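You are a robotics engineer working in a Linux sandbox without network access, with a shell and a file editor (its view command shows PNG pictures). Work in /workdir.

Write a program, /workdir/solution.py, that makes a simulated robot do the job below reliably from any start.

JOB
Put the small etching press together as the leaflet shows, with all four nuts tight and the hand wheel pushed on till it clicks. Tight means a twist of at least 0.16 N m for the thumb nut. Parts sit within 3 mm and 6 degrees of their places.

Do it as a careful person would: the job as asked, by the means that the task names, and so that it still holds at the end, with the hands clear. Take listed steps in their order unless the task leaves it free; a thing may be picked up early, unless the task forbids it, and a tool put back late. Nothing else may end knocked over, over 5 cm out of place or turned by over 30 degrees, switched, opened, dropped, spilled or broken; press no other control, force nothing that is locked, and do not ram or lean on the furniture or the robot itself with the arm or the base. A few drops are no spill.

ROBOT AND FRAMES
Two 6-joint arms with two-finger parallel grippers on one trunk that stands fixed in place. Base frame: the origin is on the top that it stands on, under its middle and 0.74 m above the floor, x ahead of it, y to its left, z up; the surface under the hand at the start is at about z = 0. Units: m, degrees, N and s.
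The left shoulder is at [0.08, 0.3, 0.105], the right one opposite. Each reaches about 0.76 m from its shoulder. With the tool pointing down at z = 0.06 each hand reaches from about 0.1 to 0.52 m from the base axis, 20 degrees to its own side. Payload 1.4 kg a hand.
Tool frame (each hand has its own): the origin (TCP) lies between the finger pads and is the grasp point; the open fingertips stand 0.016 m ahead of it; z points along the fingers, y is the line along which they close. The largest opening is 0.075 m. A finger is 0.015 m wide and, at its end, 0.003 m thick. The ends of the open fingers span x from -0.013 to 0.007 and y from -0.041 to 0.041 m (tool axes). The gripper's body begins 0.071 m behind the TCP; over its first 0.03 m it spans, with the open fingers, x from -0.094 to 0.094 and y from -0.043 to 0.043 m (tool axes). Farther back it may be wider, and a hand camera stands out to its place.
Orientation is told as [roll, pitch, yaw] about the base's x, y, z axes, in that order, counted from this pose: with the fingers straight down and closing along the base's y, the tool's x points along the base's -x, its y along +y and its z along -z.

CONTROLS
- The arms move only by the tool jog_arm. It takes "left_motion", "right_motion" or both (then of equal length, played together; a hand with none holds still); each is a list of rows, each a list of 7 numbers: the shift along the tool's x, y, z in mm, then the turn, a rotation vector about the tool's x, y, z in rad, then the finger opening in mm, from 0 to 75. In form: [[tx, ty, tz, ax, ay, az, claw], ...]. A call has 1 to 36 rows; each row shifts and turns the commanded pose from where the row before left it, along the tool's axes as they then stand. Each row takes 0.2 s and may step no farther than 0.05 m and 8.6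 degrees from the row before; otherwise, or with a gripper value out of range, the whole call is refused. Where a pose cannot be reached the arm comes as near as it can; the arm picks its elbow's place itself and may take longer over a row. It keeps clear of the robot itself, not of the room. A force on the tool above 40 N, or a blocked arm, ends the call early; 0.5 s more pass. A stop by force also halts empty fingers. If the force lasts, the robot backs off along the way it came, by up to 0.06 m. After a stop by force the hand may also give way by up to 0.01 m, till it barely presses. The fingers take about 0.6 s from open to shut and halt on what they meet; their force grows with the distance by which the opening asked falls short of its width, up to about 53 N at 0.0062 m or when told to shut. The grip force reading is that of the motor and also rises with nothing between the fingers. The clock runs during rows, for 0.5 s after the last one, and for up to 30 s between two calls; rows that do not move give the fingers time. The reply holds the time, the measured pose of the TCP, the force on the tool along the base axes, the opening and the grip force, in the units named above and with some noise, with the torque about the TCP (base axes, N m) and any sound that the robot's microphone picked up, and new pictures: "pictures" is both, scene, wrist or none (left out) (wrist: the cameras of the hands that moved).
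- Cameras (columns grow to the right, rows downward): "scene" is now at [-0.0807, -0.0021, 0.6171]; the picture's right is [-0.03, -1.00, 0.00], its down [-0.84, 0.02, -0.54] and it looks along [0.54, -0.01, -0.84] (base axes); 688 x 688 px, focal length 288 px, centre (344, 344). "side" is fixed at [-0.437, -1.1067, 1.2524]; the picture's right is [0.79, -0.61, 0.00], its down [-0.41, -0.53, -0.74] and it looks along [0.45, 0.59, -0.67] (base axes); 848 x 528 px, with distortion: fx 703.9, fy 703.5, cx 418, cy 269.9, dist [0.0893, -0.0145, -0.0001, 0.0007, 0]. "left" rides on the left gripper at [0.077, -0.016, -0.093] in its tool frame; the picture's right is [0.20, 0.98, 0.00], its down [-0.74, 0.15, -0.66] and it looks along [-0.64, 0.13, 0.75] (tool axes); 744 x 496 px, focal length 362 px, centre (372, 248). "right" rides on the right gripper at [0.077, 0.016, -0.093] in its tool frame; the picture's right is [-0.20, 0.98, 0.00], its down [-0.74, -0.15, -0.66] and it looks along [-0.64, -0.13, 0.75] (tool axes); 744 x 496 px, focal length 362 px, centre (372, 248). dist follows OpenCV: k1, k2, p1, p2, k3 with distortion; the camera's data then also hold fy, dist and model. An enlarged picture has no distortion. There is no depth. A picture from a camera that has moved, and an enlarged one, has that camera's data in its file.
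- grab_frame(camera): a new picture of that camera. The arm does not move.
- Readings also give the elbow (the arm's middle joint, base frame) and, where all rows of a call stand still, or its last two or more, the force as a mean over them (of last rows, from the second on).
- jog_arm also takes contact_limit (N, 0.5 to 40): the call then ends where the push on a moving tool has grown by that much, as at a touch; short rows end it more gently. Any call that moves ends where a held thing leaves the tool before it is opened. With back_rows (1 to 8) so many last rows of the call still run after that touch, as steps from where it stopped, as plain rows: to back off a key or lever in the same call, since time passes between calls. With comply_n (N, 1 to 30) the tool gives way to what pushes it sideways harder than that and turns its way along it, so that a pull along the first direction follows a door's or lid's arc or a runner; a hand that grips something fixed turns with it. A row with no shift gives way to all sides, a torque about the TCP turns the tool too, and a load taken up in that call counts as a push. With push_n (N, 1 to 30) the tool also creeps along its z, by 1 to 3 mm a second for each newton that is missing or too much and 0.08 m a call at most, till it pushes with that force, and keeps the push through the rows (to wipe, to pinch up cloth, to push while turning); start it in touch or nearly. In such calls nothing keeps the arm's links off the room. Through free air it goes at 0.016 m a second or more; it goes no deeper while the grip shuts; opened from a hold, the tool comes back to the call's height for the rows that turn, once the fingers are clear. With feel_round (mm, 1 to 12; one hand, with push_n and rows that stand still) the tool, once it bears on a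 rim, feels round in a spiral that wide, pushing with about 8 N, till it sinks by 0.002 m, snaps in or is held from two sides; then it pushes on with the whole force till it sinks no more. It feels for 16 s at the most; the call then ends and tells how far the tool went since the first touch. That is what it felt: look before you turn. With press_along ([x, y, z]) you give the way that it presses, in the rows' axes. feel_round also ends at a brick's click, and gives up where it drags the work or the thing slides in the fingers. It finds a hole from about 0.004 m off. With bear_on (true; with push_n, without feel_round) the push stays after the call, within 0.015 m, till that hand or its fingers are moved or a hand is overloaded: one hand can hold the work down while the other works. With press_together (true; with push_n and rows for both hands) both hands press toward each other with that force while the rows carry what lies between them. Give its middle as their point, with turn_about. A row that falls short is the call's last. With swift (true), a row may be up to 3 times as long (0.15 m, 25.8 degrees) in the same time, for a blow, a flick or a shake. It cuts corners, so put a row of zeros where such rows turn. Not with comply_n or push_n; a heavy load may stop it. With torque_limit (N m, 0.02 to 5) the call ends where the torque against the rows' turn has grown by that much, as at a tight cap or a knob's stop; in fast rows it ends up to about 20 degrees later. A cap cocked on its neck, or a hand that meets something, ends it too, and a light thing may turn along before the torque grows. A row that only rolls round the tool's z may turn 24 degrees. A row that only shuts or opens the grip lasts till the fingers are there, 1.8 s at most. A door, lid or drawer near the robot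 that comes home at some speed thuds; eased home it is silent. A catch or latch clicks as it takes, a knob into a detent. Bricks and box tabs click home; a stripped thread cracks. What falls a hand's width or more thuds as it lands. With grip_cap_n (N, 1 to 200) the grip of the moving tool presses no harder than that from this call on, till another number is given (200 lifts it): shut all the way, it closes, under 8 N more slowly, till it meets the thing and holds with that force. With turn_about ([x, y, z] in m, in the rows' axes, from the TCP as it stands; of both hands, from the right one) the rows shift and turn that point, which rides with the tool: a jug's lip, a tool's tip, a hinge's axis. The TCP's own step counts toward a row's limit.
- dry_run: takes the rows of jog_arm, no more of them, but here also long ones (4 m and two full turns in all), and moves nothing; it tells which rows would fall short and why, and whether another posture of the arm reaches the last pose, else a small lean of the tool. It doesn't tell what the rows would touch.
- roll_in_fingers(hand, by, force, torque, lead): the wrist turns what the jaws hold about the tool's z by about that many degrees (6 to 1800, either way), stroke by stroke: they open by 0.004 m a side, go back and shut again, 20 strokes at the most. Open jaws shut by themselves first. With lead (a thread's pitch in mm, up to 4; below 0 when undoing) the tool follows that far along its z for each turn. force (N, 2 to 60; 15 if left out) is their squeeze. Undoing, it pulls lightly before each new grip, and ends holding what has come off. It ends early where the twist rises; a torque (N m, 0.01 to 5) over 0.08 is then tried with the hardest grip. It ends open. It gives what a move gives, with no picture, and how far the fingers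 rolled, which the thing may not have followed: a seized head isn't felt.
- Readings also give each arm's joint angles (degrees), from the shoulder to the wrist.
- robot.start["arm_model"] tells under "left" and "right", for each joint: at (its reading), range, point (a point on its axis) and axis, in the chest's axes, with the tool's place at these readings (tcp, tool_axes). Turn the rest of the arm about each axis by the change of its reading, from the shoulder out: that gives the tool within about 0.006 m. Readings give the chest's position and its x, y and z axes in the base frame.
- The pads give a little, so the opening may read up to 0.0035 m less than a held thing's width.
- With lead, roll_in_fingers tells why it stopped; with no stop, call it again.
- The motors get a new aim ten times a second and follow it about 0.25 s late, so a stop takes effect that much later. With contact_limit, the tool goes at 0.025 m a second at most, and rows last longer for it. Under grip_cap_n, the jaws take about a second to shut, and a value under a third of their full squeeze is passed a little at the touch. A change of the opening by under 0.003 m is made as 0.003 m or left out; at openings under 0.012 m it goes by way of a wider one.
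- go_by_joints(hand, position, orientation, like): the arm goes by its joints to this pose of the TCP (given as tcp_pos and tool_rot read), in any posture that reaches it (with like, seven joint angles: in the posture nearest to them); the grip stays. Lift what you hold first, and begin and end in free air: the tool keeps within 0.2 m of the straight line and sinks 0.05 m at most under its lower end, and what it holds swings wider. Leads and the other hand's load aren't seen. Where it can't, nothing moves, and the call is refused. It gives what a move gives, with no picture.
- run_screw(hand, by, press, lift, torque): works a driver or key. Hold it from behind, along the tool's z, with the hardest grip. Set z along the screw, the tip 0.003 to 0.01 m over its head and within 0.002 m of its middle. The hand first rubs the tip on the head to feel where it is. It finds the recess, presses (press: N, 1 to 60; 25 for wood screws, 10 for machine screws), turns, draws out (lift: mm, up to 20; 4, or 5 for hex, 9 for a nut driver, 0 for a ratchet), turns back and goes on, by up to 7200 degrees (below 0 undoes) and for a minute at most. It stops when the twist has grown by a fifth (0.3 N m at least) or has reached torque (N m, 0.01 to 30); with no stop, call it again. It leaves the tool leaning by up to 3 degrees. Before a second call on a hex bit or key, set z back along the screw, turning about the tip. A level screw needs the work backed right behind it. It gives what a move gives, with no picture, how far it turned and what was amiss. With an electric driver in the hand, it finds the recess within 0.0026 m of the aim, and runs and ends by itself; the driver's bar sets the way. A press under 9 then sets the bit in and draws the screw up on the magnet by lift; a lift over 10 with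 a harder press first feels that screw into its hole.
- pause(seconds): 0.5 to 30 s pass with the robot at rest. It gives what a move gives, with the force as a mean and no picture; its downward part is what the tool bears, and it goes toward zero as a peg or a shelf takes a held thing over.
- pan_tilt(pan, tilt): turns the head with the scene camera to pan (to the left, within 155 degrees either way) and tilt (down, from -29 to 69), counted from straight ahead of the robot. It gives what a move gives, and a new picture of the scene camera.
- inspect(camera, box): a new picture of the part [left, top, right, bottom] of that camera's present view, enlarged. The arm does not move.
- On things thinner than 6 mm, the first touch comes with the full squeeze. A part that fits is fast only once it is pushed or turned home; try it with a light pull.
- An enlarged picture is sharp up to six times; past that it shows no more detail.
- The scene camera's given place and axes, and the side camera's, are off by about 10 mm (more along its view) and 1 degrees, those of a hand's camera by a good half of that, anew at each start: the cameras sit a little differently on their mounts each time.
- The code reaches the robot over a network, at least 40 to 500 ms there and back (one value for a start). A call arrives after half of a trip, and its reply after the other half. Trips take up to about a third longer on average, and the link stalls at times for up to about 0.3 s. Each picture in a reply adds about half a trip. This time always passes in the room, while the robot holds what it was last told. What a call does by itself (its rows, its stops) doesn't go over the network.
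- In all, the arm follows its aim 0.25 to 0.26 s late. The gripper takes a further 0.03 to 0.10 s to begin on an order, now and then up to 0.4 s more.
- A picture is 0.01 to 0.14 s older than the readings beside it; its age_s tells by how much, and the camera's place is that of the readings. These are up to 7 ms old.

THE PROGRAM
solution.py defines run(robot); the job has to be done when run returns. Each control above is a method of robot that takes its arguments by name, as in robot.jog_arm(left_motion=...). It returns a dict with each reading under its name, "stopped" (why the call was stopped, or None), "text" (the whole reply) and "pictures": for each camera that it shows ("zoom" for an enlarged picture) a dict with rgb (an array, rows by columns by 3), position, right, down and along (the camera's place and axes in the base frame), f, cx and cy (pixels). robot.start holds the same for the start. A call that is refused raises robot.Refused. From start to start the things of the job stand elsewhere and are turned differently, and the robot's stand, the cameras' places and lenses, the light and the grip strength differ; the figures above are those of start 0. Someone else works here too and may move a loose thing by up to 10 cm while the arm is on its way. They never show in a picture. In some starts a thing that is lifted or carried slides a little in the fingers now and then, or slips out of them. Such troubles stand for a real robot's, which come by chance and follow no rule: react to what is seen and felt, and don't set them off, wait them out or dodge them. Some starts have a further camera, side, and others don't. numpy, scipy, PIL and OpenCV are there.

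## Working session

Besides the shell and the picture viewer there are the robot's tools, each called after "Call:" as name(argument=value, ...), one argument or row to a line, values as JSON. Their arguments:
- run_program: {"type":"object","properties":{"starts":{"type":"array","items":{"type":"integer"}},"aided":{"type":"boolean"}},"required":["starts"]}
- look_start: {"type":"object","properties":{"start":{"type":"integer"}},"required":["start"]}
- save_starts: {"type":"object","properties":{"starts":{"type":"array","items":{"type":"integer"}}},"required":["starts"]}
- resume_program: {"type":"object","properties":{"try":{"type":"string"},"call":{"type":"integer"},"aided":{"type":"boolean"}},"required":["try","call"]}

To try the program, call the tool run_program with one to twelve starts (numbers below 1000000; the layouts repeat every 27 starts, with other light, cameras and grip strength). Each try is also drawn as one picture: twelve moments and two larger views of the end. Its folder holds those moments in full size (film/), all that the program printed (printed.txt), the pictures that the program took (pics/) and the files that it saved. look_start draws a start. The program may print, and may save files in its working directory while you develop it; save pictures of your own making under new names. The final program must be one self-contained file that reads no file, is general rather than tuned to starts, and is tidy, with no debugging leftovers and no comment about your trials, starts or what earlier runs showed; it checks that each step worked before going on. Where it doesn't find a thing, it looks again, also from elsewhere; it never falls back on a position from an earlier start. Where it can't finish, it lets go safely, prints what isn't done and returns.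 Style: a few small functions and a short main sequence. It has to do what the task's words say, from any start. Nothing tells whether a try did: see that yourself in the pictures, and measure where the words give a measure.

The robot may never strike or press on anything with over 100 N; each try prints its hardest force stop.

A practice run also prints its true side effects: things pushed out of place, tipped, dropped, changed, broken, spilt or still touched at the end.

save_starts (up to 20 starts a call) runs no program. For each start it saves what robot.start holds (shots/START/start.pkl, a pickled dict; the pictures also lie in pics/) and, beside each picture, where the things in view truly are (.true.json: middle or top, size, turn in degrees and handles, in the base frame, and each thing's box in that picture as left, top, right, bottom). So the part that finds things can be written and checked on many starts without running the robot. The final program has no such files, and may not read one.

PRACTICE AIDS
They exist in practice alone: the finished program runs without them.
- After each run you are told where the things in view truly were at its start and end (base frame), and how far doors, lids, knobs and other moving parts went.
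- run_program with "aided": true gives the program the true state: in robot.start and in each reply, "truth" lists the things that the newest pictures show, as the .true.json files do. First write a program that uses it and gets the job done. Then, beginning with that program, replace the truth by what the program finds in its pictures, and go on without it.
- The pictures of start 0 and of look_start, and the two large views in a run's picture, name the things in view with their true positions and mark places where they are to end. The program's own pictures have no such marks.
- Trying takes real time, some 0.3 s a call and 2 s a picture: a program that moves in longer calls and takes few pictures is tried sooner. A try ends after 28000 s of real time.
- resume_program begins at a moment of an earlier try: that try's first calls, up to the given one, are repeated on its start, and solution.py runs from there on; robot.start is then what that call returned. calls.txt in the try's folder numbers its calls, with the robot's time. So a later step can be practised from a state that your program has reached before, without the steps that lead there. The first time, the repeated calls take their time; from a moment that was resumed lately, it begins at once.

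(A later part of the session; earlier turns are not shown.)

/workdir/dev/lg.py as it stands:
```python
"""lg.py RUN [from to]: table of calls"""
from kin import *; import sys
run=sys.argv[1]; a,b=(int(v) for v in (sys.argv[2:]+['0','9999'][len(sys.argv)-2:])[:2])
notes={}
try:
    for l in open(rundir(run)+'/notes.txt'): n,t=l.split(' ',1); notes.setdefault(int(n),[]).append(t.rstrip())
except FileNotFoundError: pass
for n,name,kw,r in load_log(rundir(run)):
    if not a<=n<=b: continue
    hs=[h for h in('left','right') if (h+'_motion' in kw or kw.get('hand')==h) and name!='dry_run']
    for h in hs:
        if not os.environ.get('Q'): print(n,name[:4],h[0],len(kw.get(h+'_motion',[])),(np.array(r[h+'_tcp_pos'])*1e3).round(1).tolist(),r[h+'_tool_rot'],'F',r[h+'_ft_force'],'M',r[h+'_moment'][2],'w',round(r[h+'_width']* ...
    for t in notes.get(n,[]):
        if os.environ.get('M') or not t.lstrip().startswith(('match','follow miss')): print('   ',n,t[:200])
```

Call:
run_program(
  starts=[163,169,173,176,177,185],
)

```text
start 163: the program ran to its end; ended at 1874 s after 926 calls; force stops 0; side effects: none; picture: runs/052_start163/film.png
truly, at the start (base frame, m): press frame middle [0.375, 0.021, 0.05], turned -160.0 degrees; lower roller middle [0.327, 0.2, 0.019], turned -87.0 degrees; bed plate middle [0.444, 0.276, 0.016], turned -87.0 degrees; felt pad middle [0.295, -0.24, 0.015], turned -90.0 degrees; top roller middle [0.314, 0.275, 0.019], turned -87.0 degrees; bearing bar middle [0.375, -0.22, 0.016], turned -90.0 degrees; bearing bar middle [0.44, -0.22, 0.016], turned -90.0 degrees; thumb nut middle [0.319, -0.504, 0.007], turned 127.0 degrees; thumb nut middle [0.367, -0.446, 0.007], turned -96.0 degrees; thumb nut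 middle [0.394, -0.352, 0.012], turned 70.0 degrees; thumb nut middle [0.411, -0.307, 0.012], turned -94.0 degrees; hand wheel middle [0.303, -0.384, 0.02], turned -105.0 degrees; roller tray middle [0.369, 0.272, 0.007], turned -87.0 degrees; fittings tray middle [0.365, -0.28, 0.008], turned -90.0 degrees; yellow t-shirt middle [0.603, -0.421, 0.032], its own corners (two of the hem, then the upper outer ends) [[0.524, -0.425, 0.001], [0.596, -0.417, 0.001], [0.652, -0.519, 0.001], [0.548, -0.344, 0.001]], the middle of its top edge [0.687, -0.443, 0.005], 21% lying open; fern print tea towel middle [0.614, 0.422, 0.029], its own corners [[0.506, 0.454, 0.001], [0.582, 0.358, 0.001], [0.649, 0.361, 0.001], [0.599, 0.512, 0.001]], 22% lying open
truly, at the end (base frame, m): press frame middle [0.212, -0.013, 0.05], turned -174.0 degrees; lower roller middle [0.211, -0.012, 0.025], turned -174.0 degrees; bed plate middle [0.21, -0.013, 0.042], turned 6.0 degrees; felt pad middle [0.213, -0.012, 0.047], turned -174.0 degrees; top roller middle [0.211, -0.004, 0.062], turned -173.0 degrees; bearing bar middle [0.207, 0.027, 0.078], turned -174.0 degrees; bearing bar middle [0.216, -0.053, 0.078], turned -175.0 degrees; thumb nut middle [0.242, -0.051, 0.095], turned -96.0 degrees; thumb nut middle [0.19, -0.056, 0.095], turned -38.0 degrees; thumb nut middle [0.233, 0.031, 0.095], turned -147.0 degrees; thumb nut middle [0.181, 0.025, 0.095], turned -128.0 degrees; hand wheel middle [0.204, 0.053, 0.062], turned -174.0 degrees; fittings tray middle [0.362, -0.28, 0.008], turned -89.0 degrees; roller tray middle [0.369, 0.273, 0.007], turned -87.0 degrees
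The press is put together.

start 169: the program ran to its end; ended at 1998 s after 978 calls; force stops 0; side effects: none; picture: runs/052_start169/film.png
truly, at the start (base frame, m): press frame middle [0.384, -0.003, 0.05], turned 171.0 degrees; lower roller middle [0.318, 0.149, 0.019], turned -92.0 degrees; bed plate middle [0.441, 0.214, 0.016], turned -92.0 degrees; felt pad middle [0.295, -0.24, 0.015], turned -90.0 degrees; top roller middle [0.312, 0.224, 0.019], turned -92.0 degrees; bearing bar middle [0.375, -0.22, 0.016], turned -90.0 degrees; bearing bar middle [0.44, -0.22, 0.016], turned -90.0 degrees; thumb nut middle [0.454, -0.476, 0.007], turned 85.0 degrees; thumb nut middle [0.347, -0.416, 0.009], turned -22.0 degrees; thumb nut middle [0.352, -0.324, 0.012], turned 140.0 degrees; thumb nut middle [0.404, -0.327, 0.012], turned -85.0 degrees; hand wheel middle [0.228, -0.387, 0.015], turned 18.0 degrees; fittings tray middle [0.365, -0.28, 0.008], turned -90.0 degrees; roller tray middle [0.366, 0.217, 0.007], turned -92.0 degrees; yellow t-shirt middle [0.603, -0.421, 0.032], its own corners (two of the hem, then the upper outer ends) [[0.524, -0.425, 0.001], [0.596, -0.417, 0.001], [0.652, -0.519, 0.001], [0.548, -0.344, 0.001]], the middle of its top edge [0.687, -0.443, 0.005], 21% lying open; fern print tea towel middle [0.614, 0.422, 0.029], its own corners [[0.506, 0.454, 0.001], [0.582, 0.358, 0.001], [0.649, 0.361, 0.001], [0.599, 0.512, 0.001]], 22% lying open
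truly, at the end (base frame, m): press frame middle [0.2, -0.021, 0.05], turned 180.0 degrees; lower roller middle [0.2, -0.022, 0.025], turned 180.0 degrees; bed plate middle [0.2, -0.022, 0.042], turned 0.0 degrees; felt pad middle [0.2, -0.022, 0.047], turned 180.0 degrees; top roller middle [0.2, -0.013, 0.062], turned -180.0 degrees; bearing bar middle [0.2, 0.02, 0.078], turned 180.0 degrees; bearing bar middle [0.2, -0.062, 0.078], turned 0.0 degrees; thumb nut middle [0.226, -0.063, 0.095], turned 139.0 degrees; thumb nut middle [0.174, -0.062, 0.095], turned 113.0 degrees; thumb nut middle [0.226, 0.019, 0.095], turned -99.0 degrees; thumb nut middle [0.174, 0.02, 0.095], turned 35.0 degrees; hand wheel middle [0.2, 0.045, 0.062], turned 0.0 degrees; fittings tray middle [0.365, -0.28, 0.008], turned -90.0 degrees
the right arm was stopped (stopped in row 6 (right hand): the held thing left the tool; the commanded pose is now the measured one); looking again
The press is put together.

start 173: the program ran to its end; ended at 2256 s after 1068 calls; force stops 0; side effects: none; picture: runs/052_start173/film.png
truly, at the start (base frame, m): press frame middle [0.288, 0.086, 0.05], turned -120.0 degrees; lower roller middle [0.275, 0.29, 0.019], turned -88.0 degrees; bed plate middle [0.392, 0.365, 0.016], turned -88.0 degrees; felt pad middle [0.245, -0.14, 0.015], turned -90.0 degrees; top roller middle [0.263, 0.365, 0.019], turned -88.0 degrees; bearing bar middle [0.325, -0.12, 0.016], turned -90.0 degrees; bearing bar middle [0.39, -0.12, 0.016], turned -90.0 degrees; thumb nut middle [0.357, -0.356, 0.007], turned -28.0 degrees; thumb nut middle [0.169, -0.343, 0.007], turned 161.0 degrees; thumb nut middle [0.271, -0.35, 0.007], turned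 122.0 degrees; thumb nut middle [0.27, -0.273, 0.012], turned 121.0 degrees; hand wheel middle [0.112, -0.16, 0.015], turned -136.0 degrees; roller tray middle [0.317, 0.362, 0.007], turned -88.0 degrees; yellow t-shirt middle [0.553, -0.321, 0.032], its own corners (two of the hem, then the upper outer ends) [[0.474, -0.325, 0.001], [0.546, -0.317, 0.001], [0.602, -0.419, 0.001], [0.498, -0.244, 0.001]], the middle of its top edge [0.637, -0.343, 0.005], 21% lying open; fittings tray middle [0.315, -0.18, 0.008], turned -90.0 degrees; press leaflet middle [0.566, 0.054, 0.133], turned -89.0 degrees
truly, at the end (base frame, m): press frame middle [0.216, 0.016, 0.05], turned 178.0 degrees; lower roller middle [0.215, 0.017, 0.025], turned 178.0 degrees; bed plate middle [0.214, 0.016, 0.042], turned 178.0 degrees; felt pad middle [0.216, 0.017, 0.047], turned -2.0 degrees; top roller middle [0.216, 0.024, 0.062], turned 178.0 degrees; bearing bar middle [0.214, -0.026, 0.078], turned 179.0 degrees; bearing bar middle [0.217, 0.057, 0.078], turned 178.0 degrees; thumb nut middle [0.188, -0.024, 0.095], turned 23.0 degrees; thumb nut middle [0.243, 0.056, 0.095], turned 38.0 degrees; thumb nut middle [0.191, 0.058, 0.095], turned 124.0 degrees; thumb nut middle [0.24, -0.026, 0.095], turned 118.0 degrees; hand wheel middle [0.218, 0.082, 0.062], turned 178.0 degrees; roller tray middle [0.317, 0.362, 0.007], turned -88.0 degrees
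the right arm was stopped (stopped in row 6 (right hand): the held thing left the tool; the commanded pose is now the measured one); looking again
The press is put together.

start 176: the program ran to its end; ended at 1475 s after 879 calls; force stops 2, the hardest at 47 N; side effects: none; picture: runs/052_start176/film.png
truly, at the start (base frame, m): press frame middle [0.361, 0.091, 0.05], turned 102.0 degrees; lower roller middle [0.328, 0.294, 0.019], turned -88.0 degrees; bed plate middle [0.445, 0.369, 0.016], turned -88.0 degrees; felt pad middle [0.295, -0.14, 0.015], turned -90.0 degrees; top roller middle [0.316, 0.369, 0.019], turned -88.0 degrees; bearing bar middle [0.375, -0.12, 0.016], turned -90.0 degrees; bearing bar middle [0.44, -0.12, 0.016], turned -90.0 degrees; thumb nut middle [0.41, -0.198, 0.012], turned 28.0 degrees; thumb nut middle [0.258, -0.334, 0.007], turned -159.0 degrees; thumb nut middle [0.463, -0.288, 0.012], turned -122.0 degrees; thumb nut middle [0.378, -0.359, 0.007], turned 138.0 degrees; hand wheel middle [0.228, -0.261, 0.015], turned -46.0 degrees; roller tray middle [0.37, 0.366, 0.007], turned -88.0 degrees; fittings tray middle [0.365, -0.18, 0.008], turned -90.0 degrees; yellow t-shirt middle [0.603, -0.321, 0.032], its own corners (two of the hem, then the upper outer ends) [[0.524, -0.325, 0.001], [0.596, -0.317, 0.001], [0.652, -0.419, 0.001], [0.548, -0.244, 0.001]], the middle of its top edge [0.687, -0.343, 0.005], 21% lying open; press leaflet middle [0.62, 0.09, 0.133], turned -90.0 degrees
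truly, at the end (base frame, m): press frame middle [0.213, 0.041, 0.05], turned 180.0 degrees; lower roller middle [0.213, 0.04, 0.025], turned 180.0 degrees; bed plate middle [0.213, 0.04, 0.042], turned 180.0 degrees; felt pad middle [0.214, 0.032, 0.047], turned -1.0 degrees; top roller middle [0.213, 0.05, 0.063], turned -179.0 degrees; bearing bar middle [0.196, 0.21, 0.008], turned 120.0 degrees; bearing bar middle [0.214, 0.082, 0.078], turned -180.0 degrees; thumb nut middle [0.415, -0.2, 0.012], turned 27.0 degrees; thumb nut middle [0.258, -0.334, 0.007], turned -159.0 degrees; thumb nut middle [0.464, -0.288, 0.012], turned -122.0 degrees; thumb nut middle [0.378, -0.359, 0.007], turned 138.0 degrees; hand wheel middle [0.228, -0.261, 0.015], turned -46.0 degrees; roller tray middle [0.371, 0.367, 0.007], turned -88.0 degrees
the right arm was stopped (stopped in row 6 (right hand): the held thing left the tool; the commanded pose is now the measured one); looking again
the right arm was stopped (stopped in row 7 (right hand): the held thing left the tool; the commanded pose is now the measured one); looking again
the bearing bar is not where it was; looking again
the right arm was stopped (stopped in row 5 (right hand): the held thing left the tool; the commanded pose is now the measured one); looking again
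the bearing bar is not where it was; looking again
the left arm was stopped (stopped in row 5 (left hand): the held thing left the tool; the commanded pose is now the measured one); looking again
the left hand does not get at the bearing bar; looking again
the left arm was stopped (stopped in row 14 (left hand): the force on the tool passed its limit at 47 N (the readings are from after the stop); the commanded pose is now the measured one); looking again
the left hand is held up; looking again
the left hand does not get at the bearing bar; looking again
the left arm was stopped (stopped in row 14 (left hand): the force on the tool passed its limit at 43 N (the readings are from after the stop); the commanded pose is now the measured one); looking again
the left hand does not get at the bearing bar; looking again
the left hand is held up; looking again
Stopped: the left hand is held up. Not done: bearing bar, thumb nut, thumb nut, thumb nut, thumb nut, hand wheel.

start 177: the program ran to its end; ended at 3487 s after 1508 calls; force stops 0; side effects: none; picture: runs/052_start177/film.png
truly, at the start (base frame, m): press frame middle [0.261, 0.185, 0.05], turned -107.0 degrees; lower roller middle [0.225, 0.397, 0.019], turned -87.0 degrees; bed plate middle [0.34, 0.474, 0.016], turned -87.0 degrees; felt pad middle [0.195, -0.04, 0.015], turned -90.0 degrees; top roller middle [0.211, 0.471, 0.019], turned -87.0 degrees; bearing bar middle [0.275, -0.02, 0.016], turned -90.0 degrees; bearing bar middle [0.34, -0.02, 0.016], turned -90.0 degrees; thumb nut middle [0.345, -0.166, 0.012], turned -119.0 degrees; thumb nut middle [0.351, -0.119, 0.012], turned 27.0 degrees; thumb nut middle [0.288, -0.283, 0.007], turned 21.0 degrees; thumb nut middle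 [0.377, -0.251, 0.007], turned 19.0 degrees; hand wheel middle [0.088, -0.058, 0.015], turned 104.0 degrees; press leaflet middle [0.52, 0.19, 0.133], turned -90.0 degrees; yellow t-shirt middle [0.503, -0.221, 0.032], its own corners (two of the hem, then the upper outer ends) [[0.424, -0.225, 0.001], [0.496, -0.217, 0.001], [0.552, -0.319, 0.001], [0.448, -0.144, 0.001]], the middle of its top edge [0.587, -0.243, 0.005], 21% lying open; roller tray middle [0.265, 0.47, 0.007], turned -87.0 degrees; fittings tray middle [0.265, -0.08, 0.008], turned -90.0 degrees
truly, at the end (base frame, m): press frame middle [0.265, 0.113, 0.05], turned -180.0 degrees; lower roller middle [0.264, 0.112, 0.025], turned -180.0 degrees; bed plate middle [0.264, 0.113, 0.042], turned -179.0 degrees; felt pad middle [0.265, 0.111, 0.047], turned 0.0 degrees; top roller middle [0.264, 0.122, 0.062], turned -179.0 degrees; bearing bar middle [0.264, 0.153, 0.078], turned 1.0 degrees; bearing bar middle [0.264, 0.071, 0.078], turned 0.0 degrees; thumb nut middle [0.239, 0.072, 0.095], turned 130.0 degrees; thumb nut middle [0.238, 0.154, 0.095], turned 59.0 degrees; thumb nut middle [0.291, 0.072, 0.095], turned 54.0 degrees; thumb nut middle [0.29, 0.154, 0.095], turned 78.0 degrees; hand wheel middle [0.263, 0.179, 0.062], turned 5.0 degrees; roller tray middle [0.265, 0.469, 0.007], turned -87.0 degrees; fern print tea towel middle [0.514, 0.622, 0.029], its own corners [[0.406, 0.654, 0.001], [0.482, 0.558, 0.001], [0.549, 0.561, 0.001], [0.499, 0.712, 0.001]], 22% lying open
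the bed plate does not go in; looking again
the left arm was stopped (stopped in row 1 (left hand): the held thing left the tool; the commanded pose is now the measured one); looking again
the thumb nut is not where it was; looking again
The press is put together.

start 185: the program ran to its end; ended at 2493 s after 1064 calls; force stops 0; side effects: none; picture: runs/052_start185/film.png
truly, at the start (base frame, m): press frame middle [0.348, 0.066, 0.05], turned -20.0 degrees; lower roller middle [0.32, 0.24, 0.019], turned -90.0 degrees; bed plate middle [0.44, 0.31, 0.016], turned -90.0 degrees; felt pad middle [0.295, -0.19, 0.015], turned -90.0 degrees; top roller middle [0.31, 0.315, 0.019], turned -90.0 degrees; bearing bar middle [0.375, -0.17, 0.016], turned -90.0 degrees; bearing bar middle [0.44, -0.17, 0.016], turned -90.0 degrees; thumb nut middle [0.441, -0.342, 0.012], turned -66.0 degrees; thumb nut middle [0.442, -0.267, 0.012], turned 83.0 degrees; thumb nut middle [0.322, -0.329, 0.012], turned -150.0 degrees; thumb nut middle [0.217, -0.353, 0.007], turned 69.0 degrees; hand wheel middle [0.136, -0.213, 0.015], turned -118.0 degrees; roller tray middle [0.365, 0.31, 0.007], turned -90.0 degrees; fittings tray middle [0.365, -0.23, 0.008], turned -90.0 degrees; yellow t-shirt middle [0.603, -0.371, 0.032], its own corners (two of the hem, then the upper outer ends) [[0.524, -0.375, 0.001], [0.596, -0.367, 0.001], [0.652, -0.469, 0.001], [0.548, -0.294, 0.001]], the middle of its top edge [0.687, -0.393, 0.005], 21% lying open; fern print tea towel middle [0.614, 0.472, 0.029], its own corners [[0.506, 0.504, 0.001], [0.582, 0.408, 0.001], [0.649, 0.411, 0.001], [0.599, 0.562, 0.001]], 22% lying open
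truly, at the end (base frame, m): press frame middle [0.197, -0.007, 0.05], turned -180.0 degrees; lower roller middle [0.196, -0.008, 0.025], turned -180.0 degrees; bed plate middle [0.197, -0.007, 0.042], turned -179.0 degrees; felt pad middle [0.198, -0.008, 0.047], turned -180.0 degrees; top roller middle [0.196, 0.001, 0.062], turned -180.0 degrees; bearing bar middle [0.197, 0.033, 0.078], turned -180.0 degrees; bearing bar middle [0.197, -0.049, 0.078], turned -179.0 degrees; thumb nut middle [0.171, -0.049, 0.095], turned -49.0 degrees; thumb nut middle [0.223, -0.048, 0.095], turned 130.0 degrees; thumb nut middle [0.17, 0.033, 0.095], turned -106.0 degrees; thumb nut middle [0.222, 0.034, 0.095], turned -20.0 degrees; hand wheel middle [0.196, 0.059, 0.062], turned 4.0 degrees; roller tray middle [0.365, 0.31, 0.007], turned -90.0 degrees
the thumb nut is not where it was; looking again
The press is put together.
```

```bash
cd /workdir/dev; cp /workdir/dev/old51/p_1geo.py /dev/null; ls ../runs/052_start176 | head -30; Q=1 python3 lg.py 52.176 0 900 | cut -c1-170 | grep -v "STEER\|FRAME" | tail -120
```

```text
__pycache__
calls.txt
film
film.png
im
log.pkl
matches.pkl
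notes.txt
pics
press.py
printed.txt
shapes
solution.py
state_clear_hands.pkl
state_mount1.pkl
state_mount2.pkl
state_mount3.pkl
state_mount4.pkl
state_mount5.pkl
state_place_frame.pkl
state_wake.pkl
    248 HELD [0.5 0.4 -0.4 | 0.1 -0.3 0.6]
    252 PUT [143.7 -91.4 0.0 | 0.0 0.0 0.0]
    255 LOWER [-1.2 -0.3 8.9 | -0.1 -0.4 0.6]
    256 LOWER [-0.3 -0.9 1.0 | -0.1 -0.1 0.6]
    257 LOWER [-0.1 -0.8 0.9 | -0.1 -0.0 0.4]
    271 SIZE felt [172.6 -93.6 0.6 | -0.4 -0.3 1.0] tilt 0 slant 0
    280 GRASP felt [1.0 -0.8 3.4 | 0.2 0.1 0.3]
    283 HELD [1.0 0.4 3.3 | 0.1 -0.3 0.5]
    291 LOWER [-0.0 0.1 -0.7 | 0.1 -0.1 -0.1]
    292 LOWER [-0.2 0.1 -0.7 | 0.0 -0.1 -0.2]
    293 LOW felt [0.8 1.0 -0.6 | -0.0 0.1 0.0]
    306 LOWER [-0.2 -0.8 -0.9 | -0.2 0.1 0.1]
    307 LOWER [-0.3 -0.9 -0.9 | -0.2 0.0 0.2]
    308 LOW felt [-1.3 -0.5 -0.5 | -0.3 -0.0 0.1]
    313 LOWER [-1.1 0.2 -1.1 | -0.1 -0.3 0.0]
    314 LOWER [-1.1 0.2 -1.2 | -0.0 -0.3 -0.1]
    315 LOW felt [-0.2 0.7 -0.5 | -0.1 -0.0 0.0]
    325 BED ('[-0.9 -0.3 -0.0 | 0.0 -0.0 0.0]', 1.0)
    326 SEAT felt [-0.1 0.7 -0.6 | -0.0 -0.1 -0.1] 1.0 [] []
    326 STATE mount3 531.6
    332 SIZE top roller [335.2 374.2 17.2 | 0.6 1.2 93.3] tilt 1 slant 0
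    338 GRASP top roller [2.1 1.3 0.6 | 0.6 -0.6 -0.4]
    341 HELD [3.4 -0.1 -0.6 | 0.6 -0.4 -0.3]
    351 LOWER [-0.6 -0.6 24.0 | -0.1 0.1 0.3]
    352 LOWER [-1.1 -1.0 13.4 | 0.1 0.2 0.2]
    353 LOWER [-0.9 -1.0 4.6 | -0.2 -0.0 0.1]
    354 LOWER [-1.3 -0.3 0.0 | -0.2 -0.1 0.1]
    355 LOWER [-0.5 -0.3 -0.3 | -0.1 -0.2 0.2]
    356 LOW top roller [-0.2 -1.3 0.4 | 1.7 -0.2 0.7]
    361 SEAT top roller [-0.6 0.2 0.7 | 0.0 0.0 0.1] 0.87 [] []
    361 STATE mount4 583.6
    369 SURVEY [226.3 43.1 0.0 | 0.0 0.0 0.3] [8.6 -9.6 0.0 | 0.0 0.0 0.0] 2 {'hand wheel': [[239.0, -256.0]], 'bearing bar': [[388.0, -116.0], [453.0, -116.0]], 'thumb n
    375 TONGUE 0.0
    375 SIZE bearing bar [360.8 -116.3 10.8 | -0.7 -1.8 90.5] tilt 2 slant 0
    382 GRASP bearing bar [0.2 0.0 0.6 | 0.5 0.2 -0.1]
    385 HELD [0.5 -0.4 -1.5 | 0.3 1.1 -0.1]
    387 TROUBLE the right arm was stopped (stopped in row 7 (right hand): the held thing left the tool; the commanded pose is now the measured one)
    402 SURVEY [226.3 43.1 0.0 | 0.0 0.0 0.3] [8.6 -9.6 0.0 | 0.0 0.0 0.0] 2 {'hand wheel': [[239.0, -256.0]], 'bearing bar': [[346.0, -144.0], [453.0, -116.0]], 'thumb n
    408 TONGUE 0.67
    408 SIZE bearing bar [326.8 -147.7 9.8 | -137.5 110.1 -3.6] tilt 176 slant 0
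    413 TONGUE 0.56
    413 SIZE bearing bar [328.8 -148.9 14.7 | -137.4 108.9 -3.6] tilt 175 slant 134
    416 TROUBLE the bearing bar is not where it was
    431 SURVEY [226.3 43.1 0.0 | 0.0 0.0 0.3] [8.6 -9.6 0.0 | 0.0 0.0 0.0] 2 {'hand wheel': [[239.0, -256.0]], 'bearing bar': [[331.0, -92.0], [453.0, -116.0]], 'thumb nu
    437 TONGUE 0.57
    437 SIZE bearing bar [311.0 -93.3 10.0 | -137.4 109.8 -3.6] tilt 175 slant 0
    443 TONGUE 0.59
    443 SIZE bearing bar [310.4 -93.9 8.8 | -138.7 111.5 -1.7] tilt 178 slant 134
    454 GRASP bearing bar [-5.7 2.6 8.8 | 1.8 3.5 0.3]
    457 HELD [-10.8 -0.2 3.7 | 1.3 -4.3 1.6]
    458 TROUBLE the right arm was stopped (stopped in row 5 (right hand): the held thing left the tool; the commanded pose is now the measured one)
    473 SURVEY [226.3 43.1 0.0 | 0.0 0.0 0.3] [8.6 -9.6 0.0 | 0.0 0.0 0.0] 2 {'hand wheel': [[239.0, -256.0]], 'bearing bar': [[348.0, -87.0], [454.0, -115.0]], 'thumb nu
    479 SIZE bearing bar [324.6 -88.0 8.6 | -60.1 -82.9 81.4] tilt 91 slant 0
    485 SIZE bearing bar [323.6 -89.2 7.8 | -58.4 -80.3 83.3] tilt 88 slant 148
    492 GRASP bearing bar [-7.0 2.6 9.5 | 2.1 2.1 0.5]
    495 HELD [-12.0 -0.6 2.3 | 2.3 -3.3 2.0]
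    499 PUT [165.4 -102.1 37.0 | 69.3 69.3 -69.3]
    502 LOWER [-0.0 -1.2 7.0 | -0.2 -0.6 0.2]
    503 LOWER [-1.5 3.2 2.2 | 1.2 -0.3 0.2]
    504 LOWER [-2.3 3.8 2.2 | 1.2 0.1 -0.0]
    518 SIZE bearing bar [193.9 -104.2 37.0 | 70.1 68.3 -70.5] tilt 90 slant 94
    524 GRASP bearing bar [2.0 1.7 -0.5 | -0.1 -0.2 -0.0]
    527 HELD [1.0 -0.0 1.3 | 0.1 0.3 0.3]
    533 PUT [280.2 200.0 37.0 | -127.3 0.0 127.3]
    538 LOWER [-0.1 -0.4 8.0 | 0.0 -0.1 0.3]
    539 LOWER [-0.4 -0.0 6.1 | 0.2 -0.3 0.2]
    550 SIZE bearing bar [266.0 221.9 10.5 | -8.3 114.0 -115.8] tilt 88 slant 46
    555 TROUBLE the bearing bar is not where it was
    569 SURVEY [226.3 43.1 0.0 | 0.0 0.0 0.3] [8.6 -9.7 0.0 | 0.0 0.0 0.0] 2 {'hand wheel': [[239.0, -256.0]], 'bearing bar': [[454.0, -115.0], [274.0, 252.0]], 'thumb nu
    575 TONGUE 0.01
    575 SIZE bearing bar [427.3 -114.3 11.4 | -1.1 -2.2 90.3] tilt 2 slant 0
    584 GRASP bearing bar [2.1 -2.5 3.0 | -0.0 0.3 -0.3]
    587 HELD [3.6 -0.4 -0.6 | -0.0 1.5 -0.1]
    591 PUT [165.4 -72.3 9.0 | 0.0 0.0 0.0]
    594 LOWER [0.2 0.9 10.6 | 0.4 0.1 -0.1]
    595 LOWER [0.2 0.8 0.4 | 0.3 0.1 -0.0]
    596 LOWER [0.3 0.9 -2.3 | 0.3 0.1 -0.0]
    597 LOWER [0.1 1.0 3.4 | 0.3 0.1 -0.1]
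    611 TONGUE 0.02
    611 SIZE bearing bar [193.1 -70.0 7.8 | 0.9 -1.2 0.1] tilt 2 slant 0
    619 GRASP bearing bar [0.5 -2.1 -0.2 | 0.5 0.0 0.3]
    622 HELD [0.8 0.3 -1.3 | 0.4 -0.2 -0.1]
    635 LOWER [0.4 -0.6 9.1 | -0.2 -0.2 -0.1]
    636 LOWER [0.3 -0.2 -0.0 | -0.3 -0.3 -0.0]
    637 LOWER [-0.2 -0.4 -0.4 | -0.2 -0.3 -0.1]
    638 LOW bearing bar [0.9 -0.2 0.2 | 0.1 0.0 -0.1]
    643 SEAT bearing bar [0.3 -0.3 0.2 | -0.3 0.1 -0.2] 0.85 [] []
    643 STATE mount5 1101.0
    649 SIZE bearing bar [286.6 250.2 12.6 | -64.4 -83.9 77.3] tilt 95 slant 0
    654 SIZE bearing bar [285.6 256.9 17.4 | -66.1 -84.5 76.3] tilt 96 slant 148
    663 GRASP bearing bar [-1.5 -0.2 5.0 | -1.0 0.2 0.2]
    666 HELD [-2.9 0.6 2.0 | -0.6 -1.7 -1.7]
    670 PUT [331.2 179.9 37.0 | -127.3 0.0 127.3]
    671 TROUBLE the left arm was stopped (stopped in row 5 (left hand): the held thing left the tool; the commanded pose is now the measured one)
    686 SURVEY [227.3 43.0 0.0 | 0.0 0.0 0.2] [12.0 -9.9 0.0 | 0.0 0.0 0.0] 2 {'hand wheel': [[238.0, -253.0]], 'bearing bar': [[199.0, 205.0]], 'thumb nut': [[266.0, -32
    692 SIZE bearing bar [205.2 215.4 18.7 | -40.1 -96.3 80.3] tilt 93 slant 46
    696 TROUBLE the left hand does not get at the bearing bar
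    711 SURVEY [227.3 43.0 0.0 | 0.0 0.0 0.2] [12.1 -10.0 0.0 | 0.0 0.0 0.0] 2 {'hand wheel': [[238.0, -253.0]], 'bearing bar': [[204.0, 206.0]], 'thumb nut': [[266.0, -3
    717 SIZE bearing bar [208.5 215.4 9.9 | -52.3 -94.7 86.3] tilt 94 slant 46
    722 SIZE bearing bar [208.3 214.7 8.4 | -52.3 -95.9 85.2] tilt 95 slant 148
    726 TROUBLE the left arm was stopped (stopped in row 14 (left hand): the force on the tool passed its limit at 47 N (the readings are from after the stop); the comman
    740 SURVEY [227.3 43.0 0.0 | 0.0 0.0 0.2] [12.3 -9.9 0.0 | 0.0 0.0 0.0] 2 {'hand wheel': [[238.0, -253.0]], 'bearing bar': [[204.0, 206.0]], 'thumb nut': [[266.0, -32
    747 SIZE bearing bar [208.9 214.6 7.2 | -52.4 -94.4 86.6] tilt 94 slant 46
    752 SIZE bearing bar [208.5 214.4 6.6 | -53.2 -94.8 86.7] tilt 94 slant 148
    756 TROUBLE the left hand is held up
    771 SURVEY [227.3 43.0 0.0 | 0.0 0.0 0.2] [10.1 -9.9 0.0 | 0.0 0.0 0.0] 2 {'hand wheel': [[239.0, -256.0]], 'bearing bar': [[199.0, 207.0]], 'thumb nut': [[268.0, -32
    777 SIZE bearing bar [206.5 215.8 17.2 | -42.4 -96.0 81.8] tilt 93 slant 46
    781 TROUBLE the left hand does not get at the bearing bar
    796 SURVEY [227.3 43.0 0.0 | 0.0 0.0 0.2] [10.8 -10.0 0.0 | 0.0 0.0 0.0] 2 {'hand wheel': [[239.0, -255.0]], 'bearing bar': [[197.0, 204.0]], 'thumb nut': [[475.0, -2
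    801 SIZE bearing bar [208.9 215.3 8.6 | -52.8 -99.0 82.6] tilt 98 slant 46
    806 SIZE bearing bar [209.6 214.7 6.4 | -53.1 -98.1 83.7] tilt 97 slant 148
    810 TROUBLE the left arm was stopped (stopped in row 14 (left hand): the force on the tool passed its limit at 43 N (the readings are from after the stop); the comman
    825 SURVEY [227.3 43.0 0.0 | 0.0 0.0 0.2] [9.8 -9.8 0.0 | 0.0 0.0 0.0] 2 {'hand wheel': [[240.0, -256.0]], 'bearing bar': [[193.0, 203.0]], 'thumb nut': [[477.0, -283
    831 SIZE bearing bar [205.9 215.4 17.3 | -41.3 -96.8 81.0] tilt 93 slant 46
    835 TROUBLE the left hand does not get at the bearing bar
    850 SURVEY [227.3 43.0 0.0 | 0.0 0.0 0.2] [9.8 -9.8 0.0 | 0.0 0.0 0.0] 2 {'hand wheel': [[240.0, -256.0]], 'bearing bar': [[200.0, 207.0]], 'thumb nut': [[268.0, -326
    857 SIZE bearing bar [208.5 215.2 9.4 | -51.8 -96.6 84.7] tilt 96 slant 46
    862 SIZE bearing bar [208.6 215.2 9.4 | -52.8 -96.7 84.1] tilt 96 slant 148
    866 TROUBLE the left hand is held up
    877 STATE clear_hands 1474.2
```

```bash
cd /workdir/dev && cat p_3arm.py
```

```text
# ---------------------------------------------------------------- arms

HIGH = .14  # the tool clears the frame at this height
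JOINTS = [0, 1, 3, 4, 5, 6]
FRICTION = np.array([.69, 1.32, 1.13, 1.18, 1.33, .9]) * DEG  # how far the command leads a moving joint
PLAY = np.array([.21, .06, .05, .06, .19, .09]) * DEG  # how far its reading leads it
RUN_UP = np.array([.9, .8, 1, -1, 1.7, 1.2]) * DEG  # a shorter move sticks and jumps
STIFFNESS = np.array([75, 80, 80, 10, 10, 6])  # N m per radian
LIKELY_ERRORS = (.01, .01, .01, .04, .04, .05, .008, .008, .004)  # of the joints' zeros and the shoulder's place


def ease(count):
    return .5 - .5 * np.cos(np.linspace(0, np.pi, count + 1)[1:])


class Arm:
    """One arm. Joint angles count as the motors do; poses are the true ones, as far as they are known."""

    def __init__(self, robot, side):
        self.robot, self.side = robot, side
        model, chest = robot.start['arm_model'][side], np.array(robot.start['chest position'])
        self.home = np.radians(model['at'])[JOINTS]
        self.low, self.high = (np.radians(model['range'])[JOINTS] + (2.5 * DEG, -2.5 * DEG)).T
        self.points, self.axes = np.array(model['point'])[JOINTS] + chest, np.array(model['axis'])[JOINTS]
        self.tool = pose(Rotation.from_matrix(np.transpose(model['tool_axes'])).as_matrix(), model['tcp'] + chest)
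        self.errors, self.sightings, self.frame, self.held = np.zeros(9), [], None, np.eye(4)
        self.command, self.bias, self.claw, self.adrift = self.home, np.zeros(6), 75, False
        self.read(robot.start)
        self.command = self.aim = self.q
        self.mount = inv(self.chain(self.q)[0]) @ camera_pose(robot.start['pictures'][side])

    def chain(self, q):
        """The tool's pose by the motors, and its Jacobian."""
        at, axes, points = np.eye(4), [], []
        for turn, axis, point in zip(rot(self.axes * (q - self.home)[:, None]), self.axes, self.points):
            axes.append(at[:3, :3] @ axis)
            points.append(apply(at, point))
            at = at @ pose(turn, point - turn @ point)
        at = at @ self.tool
        return at, np.vstack([np.cross(axes, at[:3, 3] - points).T, np.transpose(axes)])

    def solve(self, goal, q, low=-np.inf, high=np.inf):
        """Joint angles for a pose; at a joint's end the tool leans rather than miss the place."""
        weight = np.array([1, 1, 1, .03, .03, .03])
        for _ in range(40):
            at, jacobian = self.chain(q)
            miss, jacobian, free = weight * gap(at, goal), jacobian * weight[:, None], np.ones(6, bool)
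            for _ in range(2):
                used = jacobian * free
                step = np.linalg.solve(used.T @ used + 1e-7 * np.eye(6), used.T @ miss)
                free &= ~((q >= high) & (step > 0) | (q <= low) & (step < 0))
            q = np.clip(q + step * .3 / max(.3, np.abs(step).max()), low, high)
            if np.abs(step).max() < 1e-5:
                break
        return q

    def place(self, q, errors=None):
        errors = self.errors if errors is None else errors
        return shift(*errors[6:]) @ self.chain(q + errors[:6])[0]

    def joints(self, goal, near=None):
        offset = self.errors[:6]
        near = self.posture(goal) if near is None else near
        return self.solve(shift(*-self.errors[6:]) @ goal, near + offset, self.low + offset, self.high + offset) - offset

    def distance(self, at):
        return norm(at[:2, 3] - self.points[0, :2])

    def reaches(self, goal):
        return norm(gap(self.place(self.joints(goal)), goal) / (.002, .002, .002, .04, .04, .04)) < 1

    def strain(self, goal):
        """How awkward a pose is: a rolled wrist counts a little, joints at their ends count a lot."""
        q = self.joints(goal)
        ends = np.maximum(6 * DEG - np.minimum(q - self.low, self.high - q), 0).sum()
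        return .1 * q[5] ** 2 + 5 * ends + 30 * norm(gap(self.place(q), goal) * (10, 10, 10, 1, 1, 1))

    def posture(self, goal):
        """Rough joint angles for a pose, with the elbow up."""
        out = goal[:3, 3] - .1 * goal[:3, 2] - self.points[0]
        bearing, heading = np.arctan2(out[1], out[0]), np.arctan2(-goal[0, 1], goal[1, 1])
        roll = wrap((heading - bearing) / DEG) * DEG
        return np.array([bearing * np.sign(self.axes[0, 2]), .2, 1.6, 1.2, np.pi / 2, -roll * np.sign(self.axes[0, 2])])

    @property
    def pose(self):
        return self.place(self.q)

    def read(self, reply):
        turn = Rotation.from_euler('xyz', reply[self.side + '_tool_rot'], degrees=True).as_matrix()
        at = pose(turn, reply[self.side + '_tcp_pos']) @ spin('y', 180)
        q = self.solve(at, np.radians(reply[self.side + '_joint angles'])[JOINTS])
        self.q = q - PLAY * np.clip((self.command - q - self.bias) / (FRICTION - PLAY), -1, 1)
        self.width, self.reply = reply[self.side + '_width'] / MM, reply

    def learn(self, frame):
        """Fit the joints' offsets so that the frame, seen from many postures, stands upright and in one place."""
        in_tool = inv(self.pose) @ frame
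        self.sightings = [s for s in self.sightings if np.abs(s[0] - self.q).max() > 4 * DEG][-11:] + [(self.q, in_tool)]

        def misses(errors):
            seen = np.array([gap(upright(frame), self.place(q, errors) @ at) for q, at in self.sightings])
            seen -= seen.mean(0) * (1, 1, 0, 0, 0, 1)
            return np.r_[np.ravel(seen / (MM, MM, MM, .005, .005, .012)), errors / LIKELY_ERRORS]
        self.errors = least_squares(misses, self.errors, loss='soft_l1', x_scale=.01, max_nfev=8).x
        return self.pose @ in_tool

    def rows(self, commands):
        """Rows for jog_arm that pass through these commanded joint angles, and the angles of each row."""
        steps = [self.command]
        for command in commands:
            change = gap(self.chain(steps[-1])[0], self.chain(command)[0])
            count = int(max(norm(change[:3]) / .04, norm(change[3:]) / .135)) + 1
            steps += list(np.linspace(steps[-1], command, count + 1)[1:])
        return self.moves(steps), steps[1:]

    def moves(self, steps):
        poses = [self.chain(q)[0] for q in steps]
        moves = [untwist(inv(a) @ b) / (MM, MM, MM, 1, 1, 1) for a, b in zip(poses, poses[1:])]
        return [[*move.tolist(), float(self.claw)] for move in moves]

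    def clears(self, goals):
        """Whether the arm can go through these poses without meeting the robot itself."""
        angles = [self.joints(goal) for goal in goals]
        rows = self.moves([*np.linspace(self.command, angles[0], 13), *angles[1:]])
        return 'fall short' not in self.robot.dry_run(**{self.side + '_motion': rows})['text']

    def send(self, commands, **options):
        rows, steps = self.rows(commands)
        for k in range(0, len(rows), 36):
            reply = self.robot.jog_arm(**{self.side + '_motion': rows[k:k + 36]}, **options)
            self.command = steps[k:k + 36][-1]
            self.read(reply)
            if reply['stopped'] or 'out of reach' in reply['text']:
                self.lose_track()
                raise Trouble(f"the {self.side} arm was stopped ({reply['stopped'] or 'out of reach'})")

    def lose_track(self):
        self.command, self.bias, self.adrift = self.q, np.zeros(6), True

    def reset(self):
        """In free air: make sure of the command, which the robot changes by itself at a stop or a release."""
        if np.abs(self.bias).max() > 2.2 * DEG:
            self.lose_track()
        if self.adrift:
            self.go_by_joints(self.command)

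    def go_by_joints(self, command):
        at, self.adrift = self.chain(command)[0] @ spin('y', 180), False
        with contextlib.suppress(self.robot.Refused):
            reply = self.robot.go_by_joints(
                hand=self.side, position=at[:3, 3].tolist(), like=self.reply[self.side + '_joint angles'],
                orientation=Rotation.from_matrix(at[:3, :3]).as_euler('xyz', degrees=True).tolist())
            self.command = command
            self.read(reply)

    def rise(self):
        """Go straight up, or by the joints where that fails, as when a stop has left one of them past its end."""
        goal = shift(z=max(HIGH - self.pose[2, 3], 0)) @ self.pose
        try:
            self.line(goal, free=False)
        except Trouble:
            self.go_by_joints(self.joints(goal, self.q))

    def follow(self, path, free=True, **options):
        """Move through these joint angles, each joint led by its friction and its load."""
        start, commands = self.q, []
        lead, way, anchor = np.clip(self.command - start - self.bias, -.6 * FRICTION, .6 * FRICTION), np.zeros(6), start
        idle = np.abs(np.array(path) - start).max(0) < .2 * DEG
        for q in path:
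            moves = (np.abs(q - anchor) > .03 * DEG) & ~idle
            way, anchor = np.where(moves, np.sign(q - anchor), way), np.where(moves, q, anchor)
            lead = np.where(moves, way * FRICTION, lead)
            commands.append(np.clip(anchor + self.bias + lead, self.low - 2 * DEG, self.high + 2 * DEG))
        self.send(commands, **options)
        went = free & (np.abs(np.array(path) - path[-1]).max(0) > .7 * DEG)
        self.bias = self.bias + went * np.clip(.6 * (self.command - self.q - lead - self.bias), -.7 * DEG, .7 * DEG)
        self.aim = np.where(idle, self.aim, self.command - lead - self.bias)

    def line(self, goal, step=.01, free=True):
        start, path = self.pose, [self.q]
        change = gap(start, goal)
        for share in ease(int(max(norm(change[:3]) / step, norm(change[3:]) / step / 7)) + 3):
            path.append(self.joints(between(start, goal, share), path[-1]))
        self.follow(path[1:], free)

    def miss(self, goal):
        """Where the held thing is, seen from its goal."""
        return untwist(inv(goal) @ self.pose @ self.held)

    def run_up(self, q, run):
        """Come to these angles from one side, so that the friction is the same each time."""
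        count = int(np.abs(q - run - self.q).max() / .03) + 3
        self.follow([self.q + (q - run - self.q) * share for share in ease(count)] + list(np.linspace(q - run, q, 7)[1:]))

    def approach(self, goal):
        q = self.joints(goal @ inv(self.held), self.q)
        run = np.linalg.solve(self.chain(q)[1], np.r_[goal[:3, 2] * -.006, 0, 0, 0])
        self.run_up(q, np.where(np.abs(run) > .5 * DEG, np.sign(run) * np.maximum(np.abs(run), np.abs(RUN_UP)), RUN_UP))
        if norm(gap(self.pose, self.place(q))[:3]) > .014:
            raise Trouble(f'the {self.side} hand is held up')

    def nudge(self, goal):
        """Make good the held thing's sideways miss with the wrist alone."""
        at, jacobian = self.chain(self.q + self.errors[:6])
        speeds = jacobian[:3] + np.cross(jacobian[3:].T, at[:3, :3] @ self.held[:3, 3]).T
        slopes = np.vstack([goal[:3, :2].T @ speeds, goal[:3, 2] @ jacobian[3:]])
        change = np.r_[0, 0, 0, np.linalg.solve(slopes[:, 3:], -self.miss(goal)[[0, 1, 5]])]
        moves = np.abs(change) > np.array([1, 1, 1, .08, .08, .4]) * DEG
        self.run_up(np.where(moves, self.aim + .6 * change, self.q), RUN_UP * moves)

    def steer(self, look, within, tries=14):
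        """Bring the held thing to the goal that look() finds in each new picture, that closely across its z."""
        for _ in range(tries):
            goal = look()
            miss = self.miss(goal)
            note('STEER', fmt(miss))
            if max(norm(miss[:2]), abs(miss[2]), norm(miss[3:5]) * .07) > max(2.5 * MM, within):
                self.approach(goal)
            elif norm(miss[[0, 1, 5]] * (1, 1, .025)) > within:
                self.nudge(goal)
            else:
                return goal
        return look()

    def dip(self, depth):
        """Go down by the shoulder alone, which is straight down at the height of the studs."""
        change = np.eye(6)[1] * -depth / self.chain(self.q)[1][2, 1]
        self.follow(np.linspace(self.q, self.q + change, 7)[1:], False)

    def slide(self, goal, height, step=.002, free=False):
        """Take the held thing straight to a height over its goal."""
        self.line(goal @ shift(z=height) @ inv(self.held), step, free)

    def lower(self, goal):
        """Take the held thing down to its goal and a little past it; tells whether it came to bear on something."""
        while True:
            height = self.miss(goal)[2]
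            step = np.clip(height + .004, .004, .01)
            self.slide(goal, height - step)
            left = self.miss(goal)[2]
            note('LOWER', fmt(self.miss(goal)))
            if height - left < .3 * step or left < -.002:
                return height - left < .3 * step

    def swing(self, goal):
        change = self.joints(goal) - self.q
        count = int(np.abs(change / (.07, .07, .07, .1, .1, .12)).max()) + 4
        self.follow([self.q + change * share for share in ease(count)])

    def travel(self, goal, height):
        """Go up to a height, over, and down to the goal."""
        def raised(at):
            return shift(z=max(0, height - at[2, 3])) @ at
        if self.pose[2, 3] < height - .01:
            self.line(raised(self.pose), .02)
        self.reset()
        self.swing(raised(goal))
        if goal[2, 3] < height - MM:
            self.line(goal, .02)

    def drag(self, goals):
        """Take a load along: the command leads by more and more, until the joints keep up."""
        last = self.q
        for goal in goals + goals[-1:] * 8:
            if norm(gap(self.pose, goals[-1]) / (.007, .007, 1, 1, 1, .04)) < 1:
                return
            lead, last = self.command - last + .7 * (last - self.q), self.joints(goal, self.q)
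            self.send([np.clip(last + np.clip(lead, -.25, .25), self.low, self.high)])

    def park(self, outward=85):
        bearing = outward if self.side == 'left' else -outward
        self.travel(flat(*self.points[0, :2], 0, bearing) @ pinch(.26, 0, .135, 0), HIGH)

    def relax(self):
        """Take the push out of the command."""
        self.bias = np.zeros(6)
        for _ in range(2):
            self.send(np.linspace(self.command, self.q, 3)[1:])

    def grip(self, opening, force=200):
        self.claw, self.adrift = opening, self.adrift or self.claw == 0
        with contextlib.suppress(Trouble):
            self.send([self.command], grip_cap_n=force)

    def view(self, blockers=()):
        picture = self.robot.grab_frame(camera=self.side)['pictures'][self.side]
        return View(picture, self.pose @ self.mount, [(finger_shape(round(self.width)), self.pose), *blockers])

    def find_fingers(self):
        """Measure where the camera sits on the hand."""
        view = self.view()
        view.blockers = []
        seen, score = match(view, finger_shape(round(self.width, 1)), self.pose, freedom(self.pose, view.pose, 5, .5), 800)
        if score > .8:
            self.mount = inv(seen) @ view.pose
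        return score > .8
```

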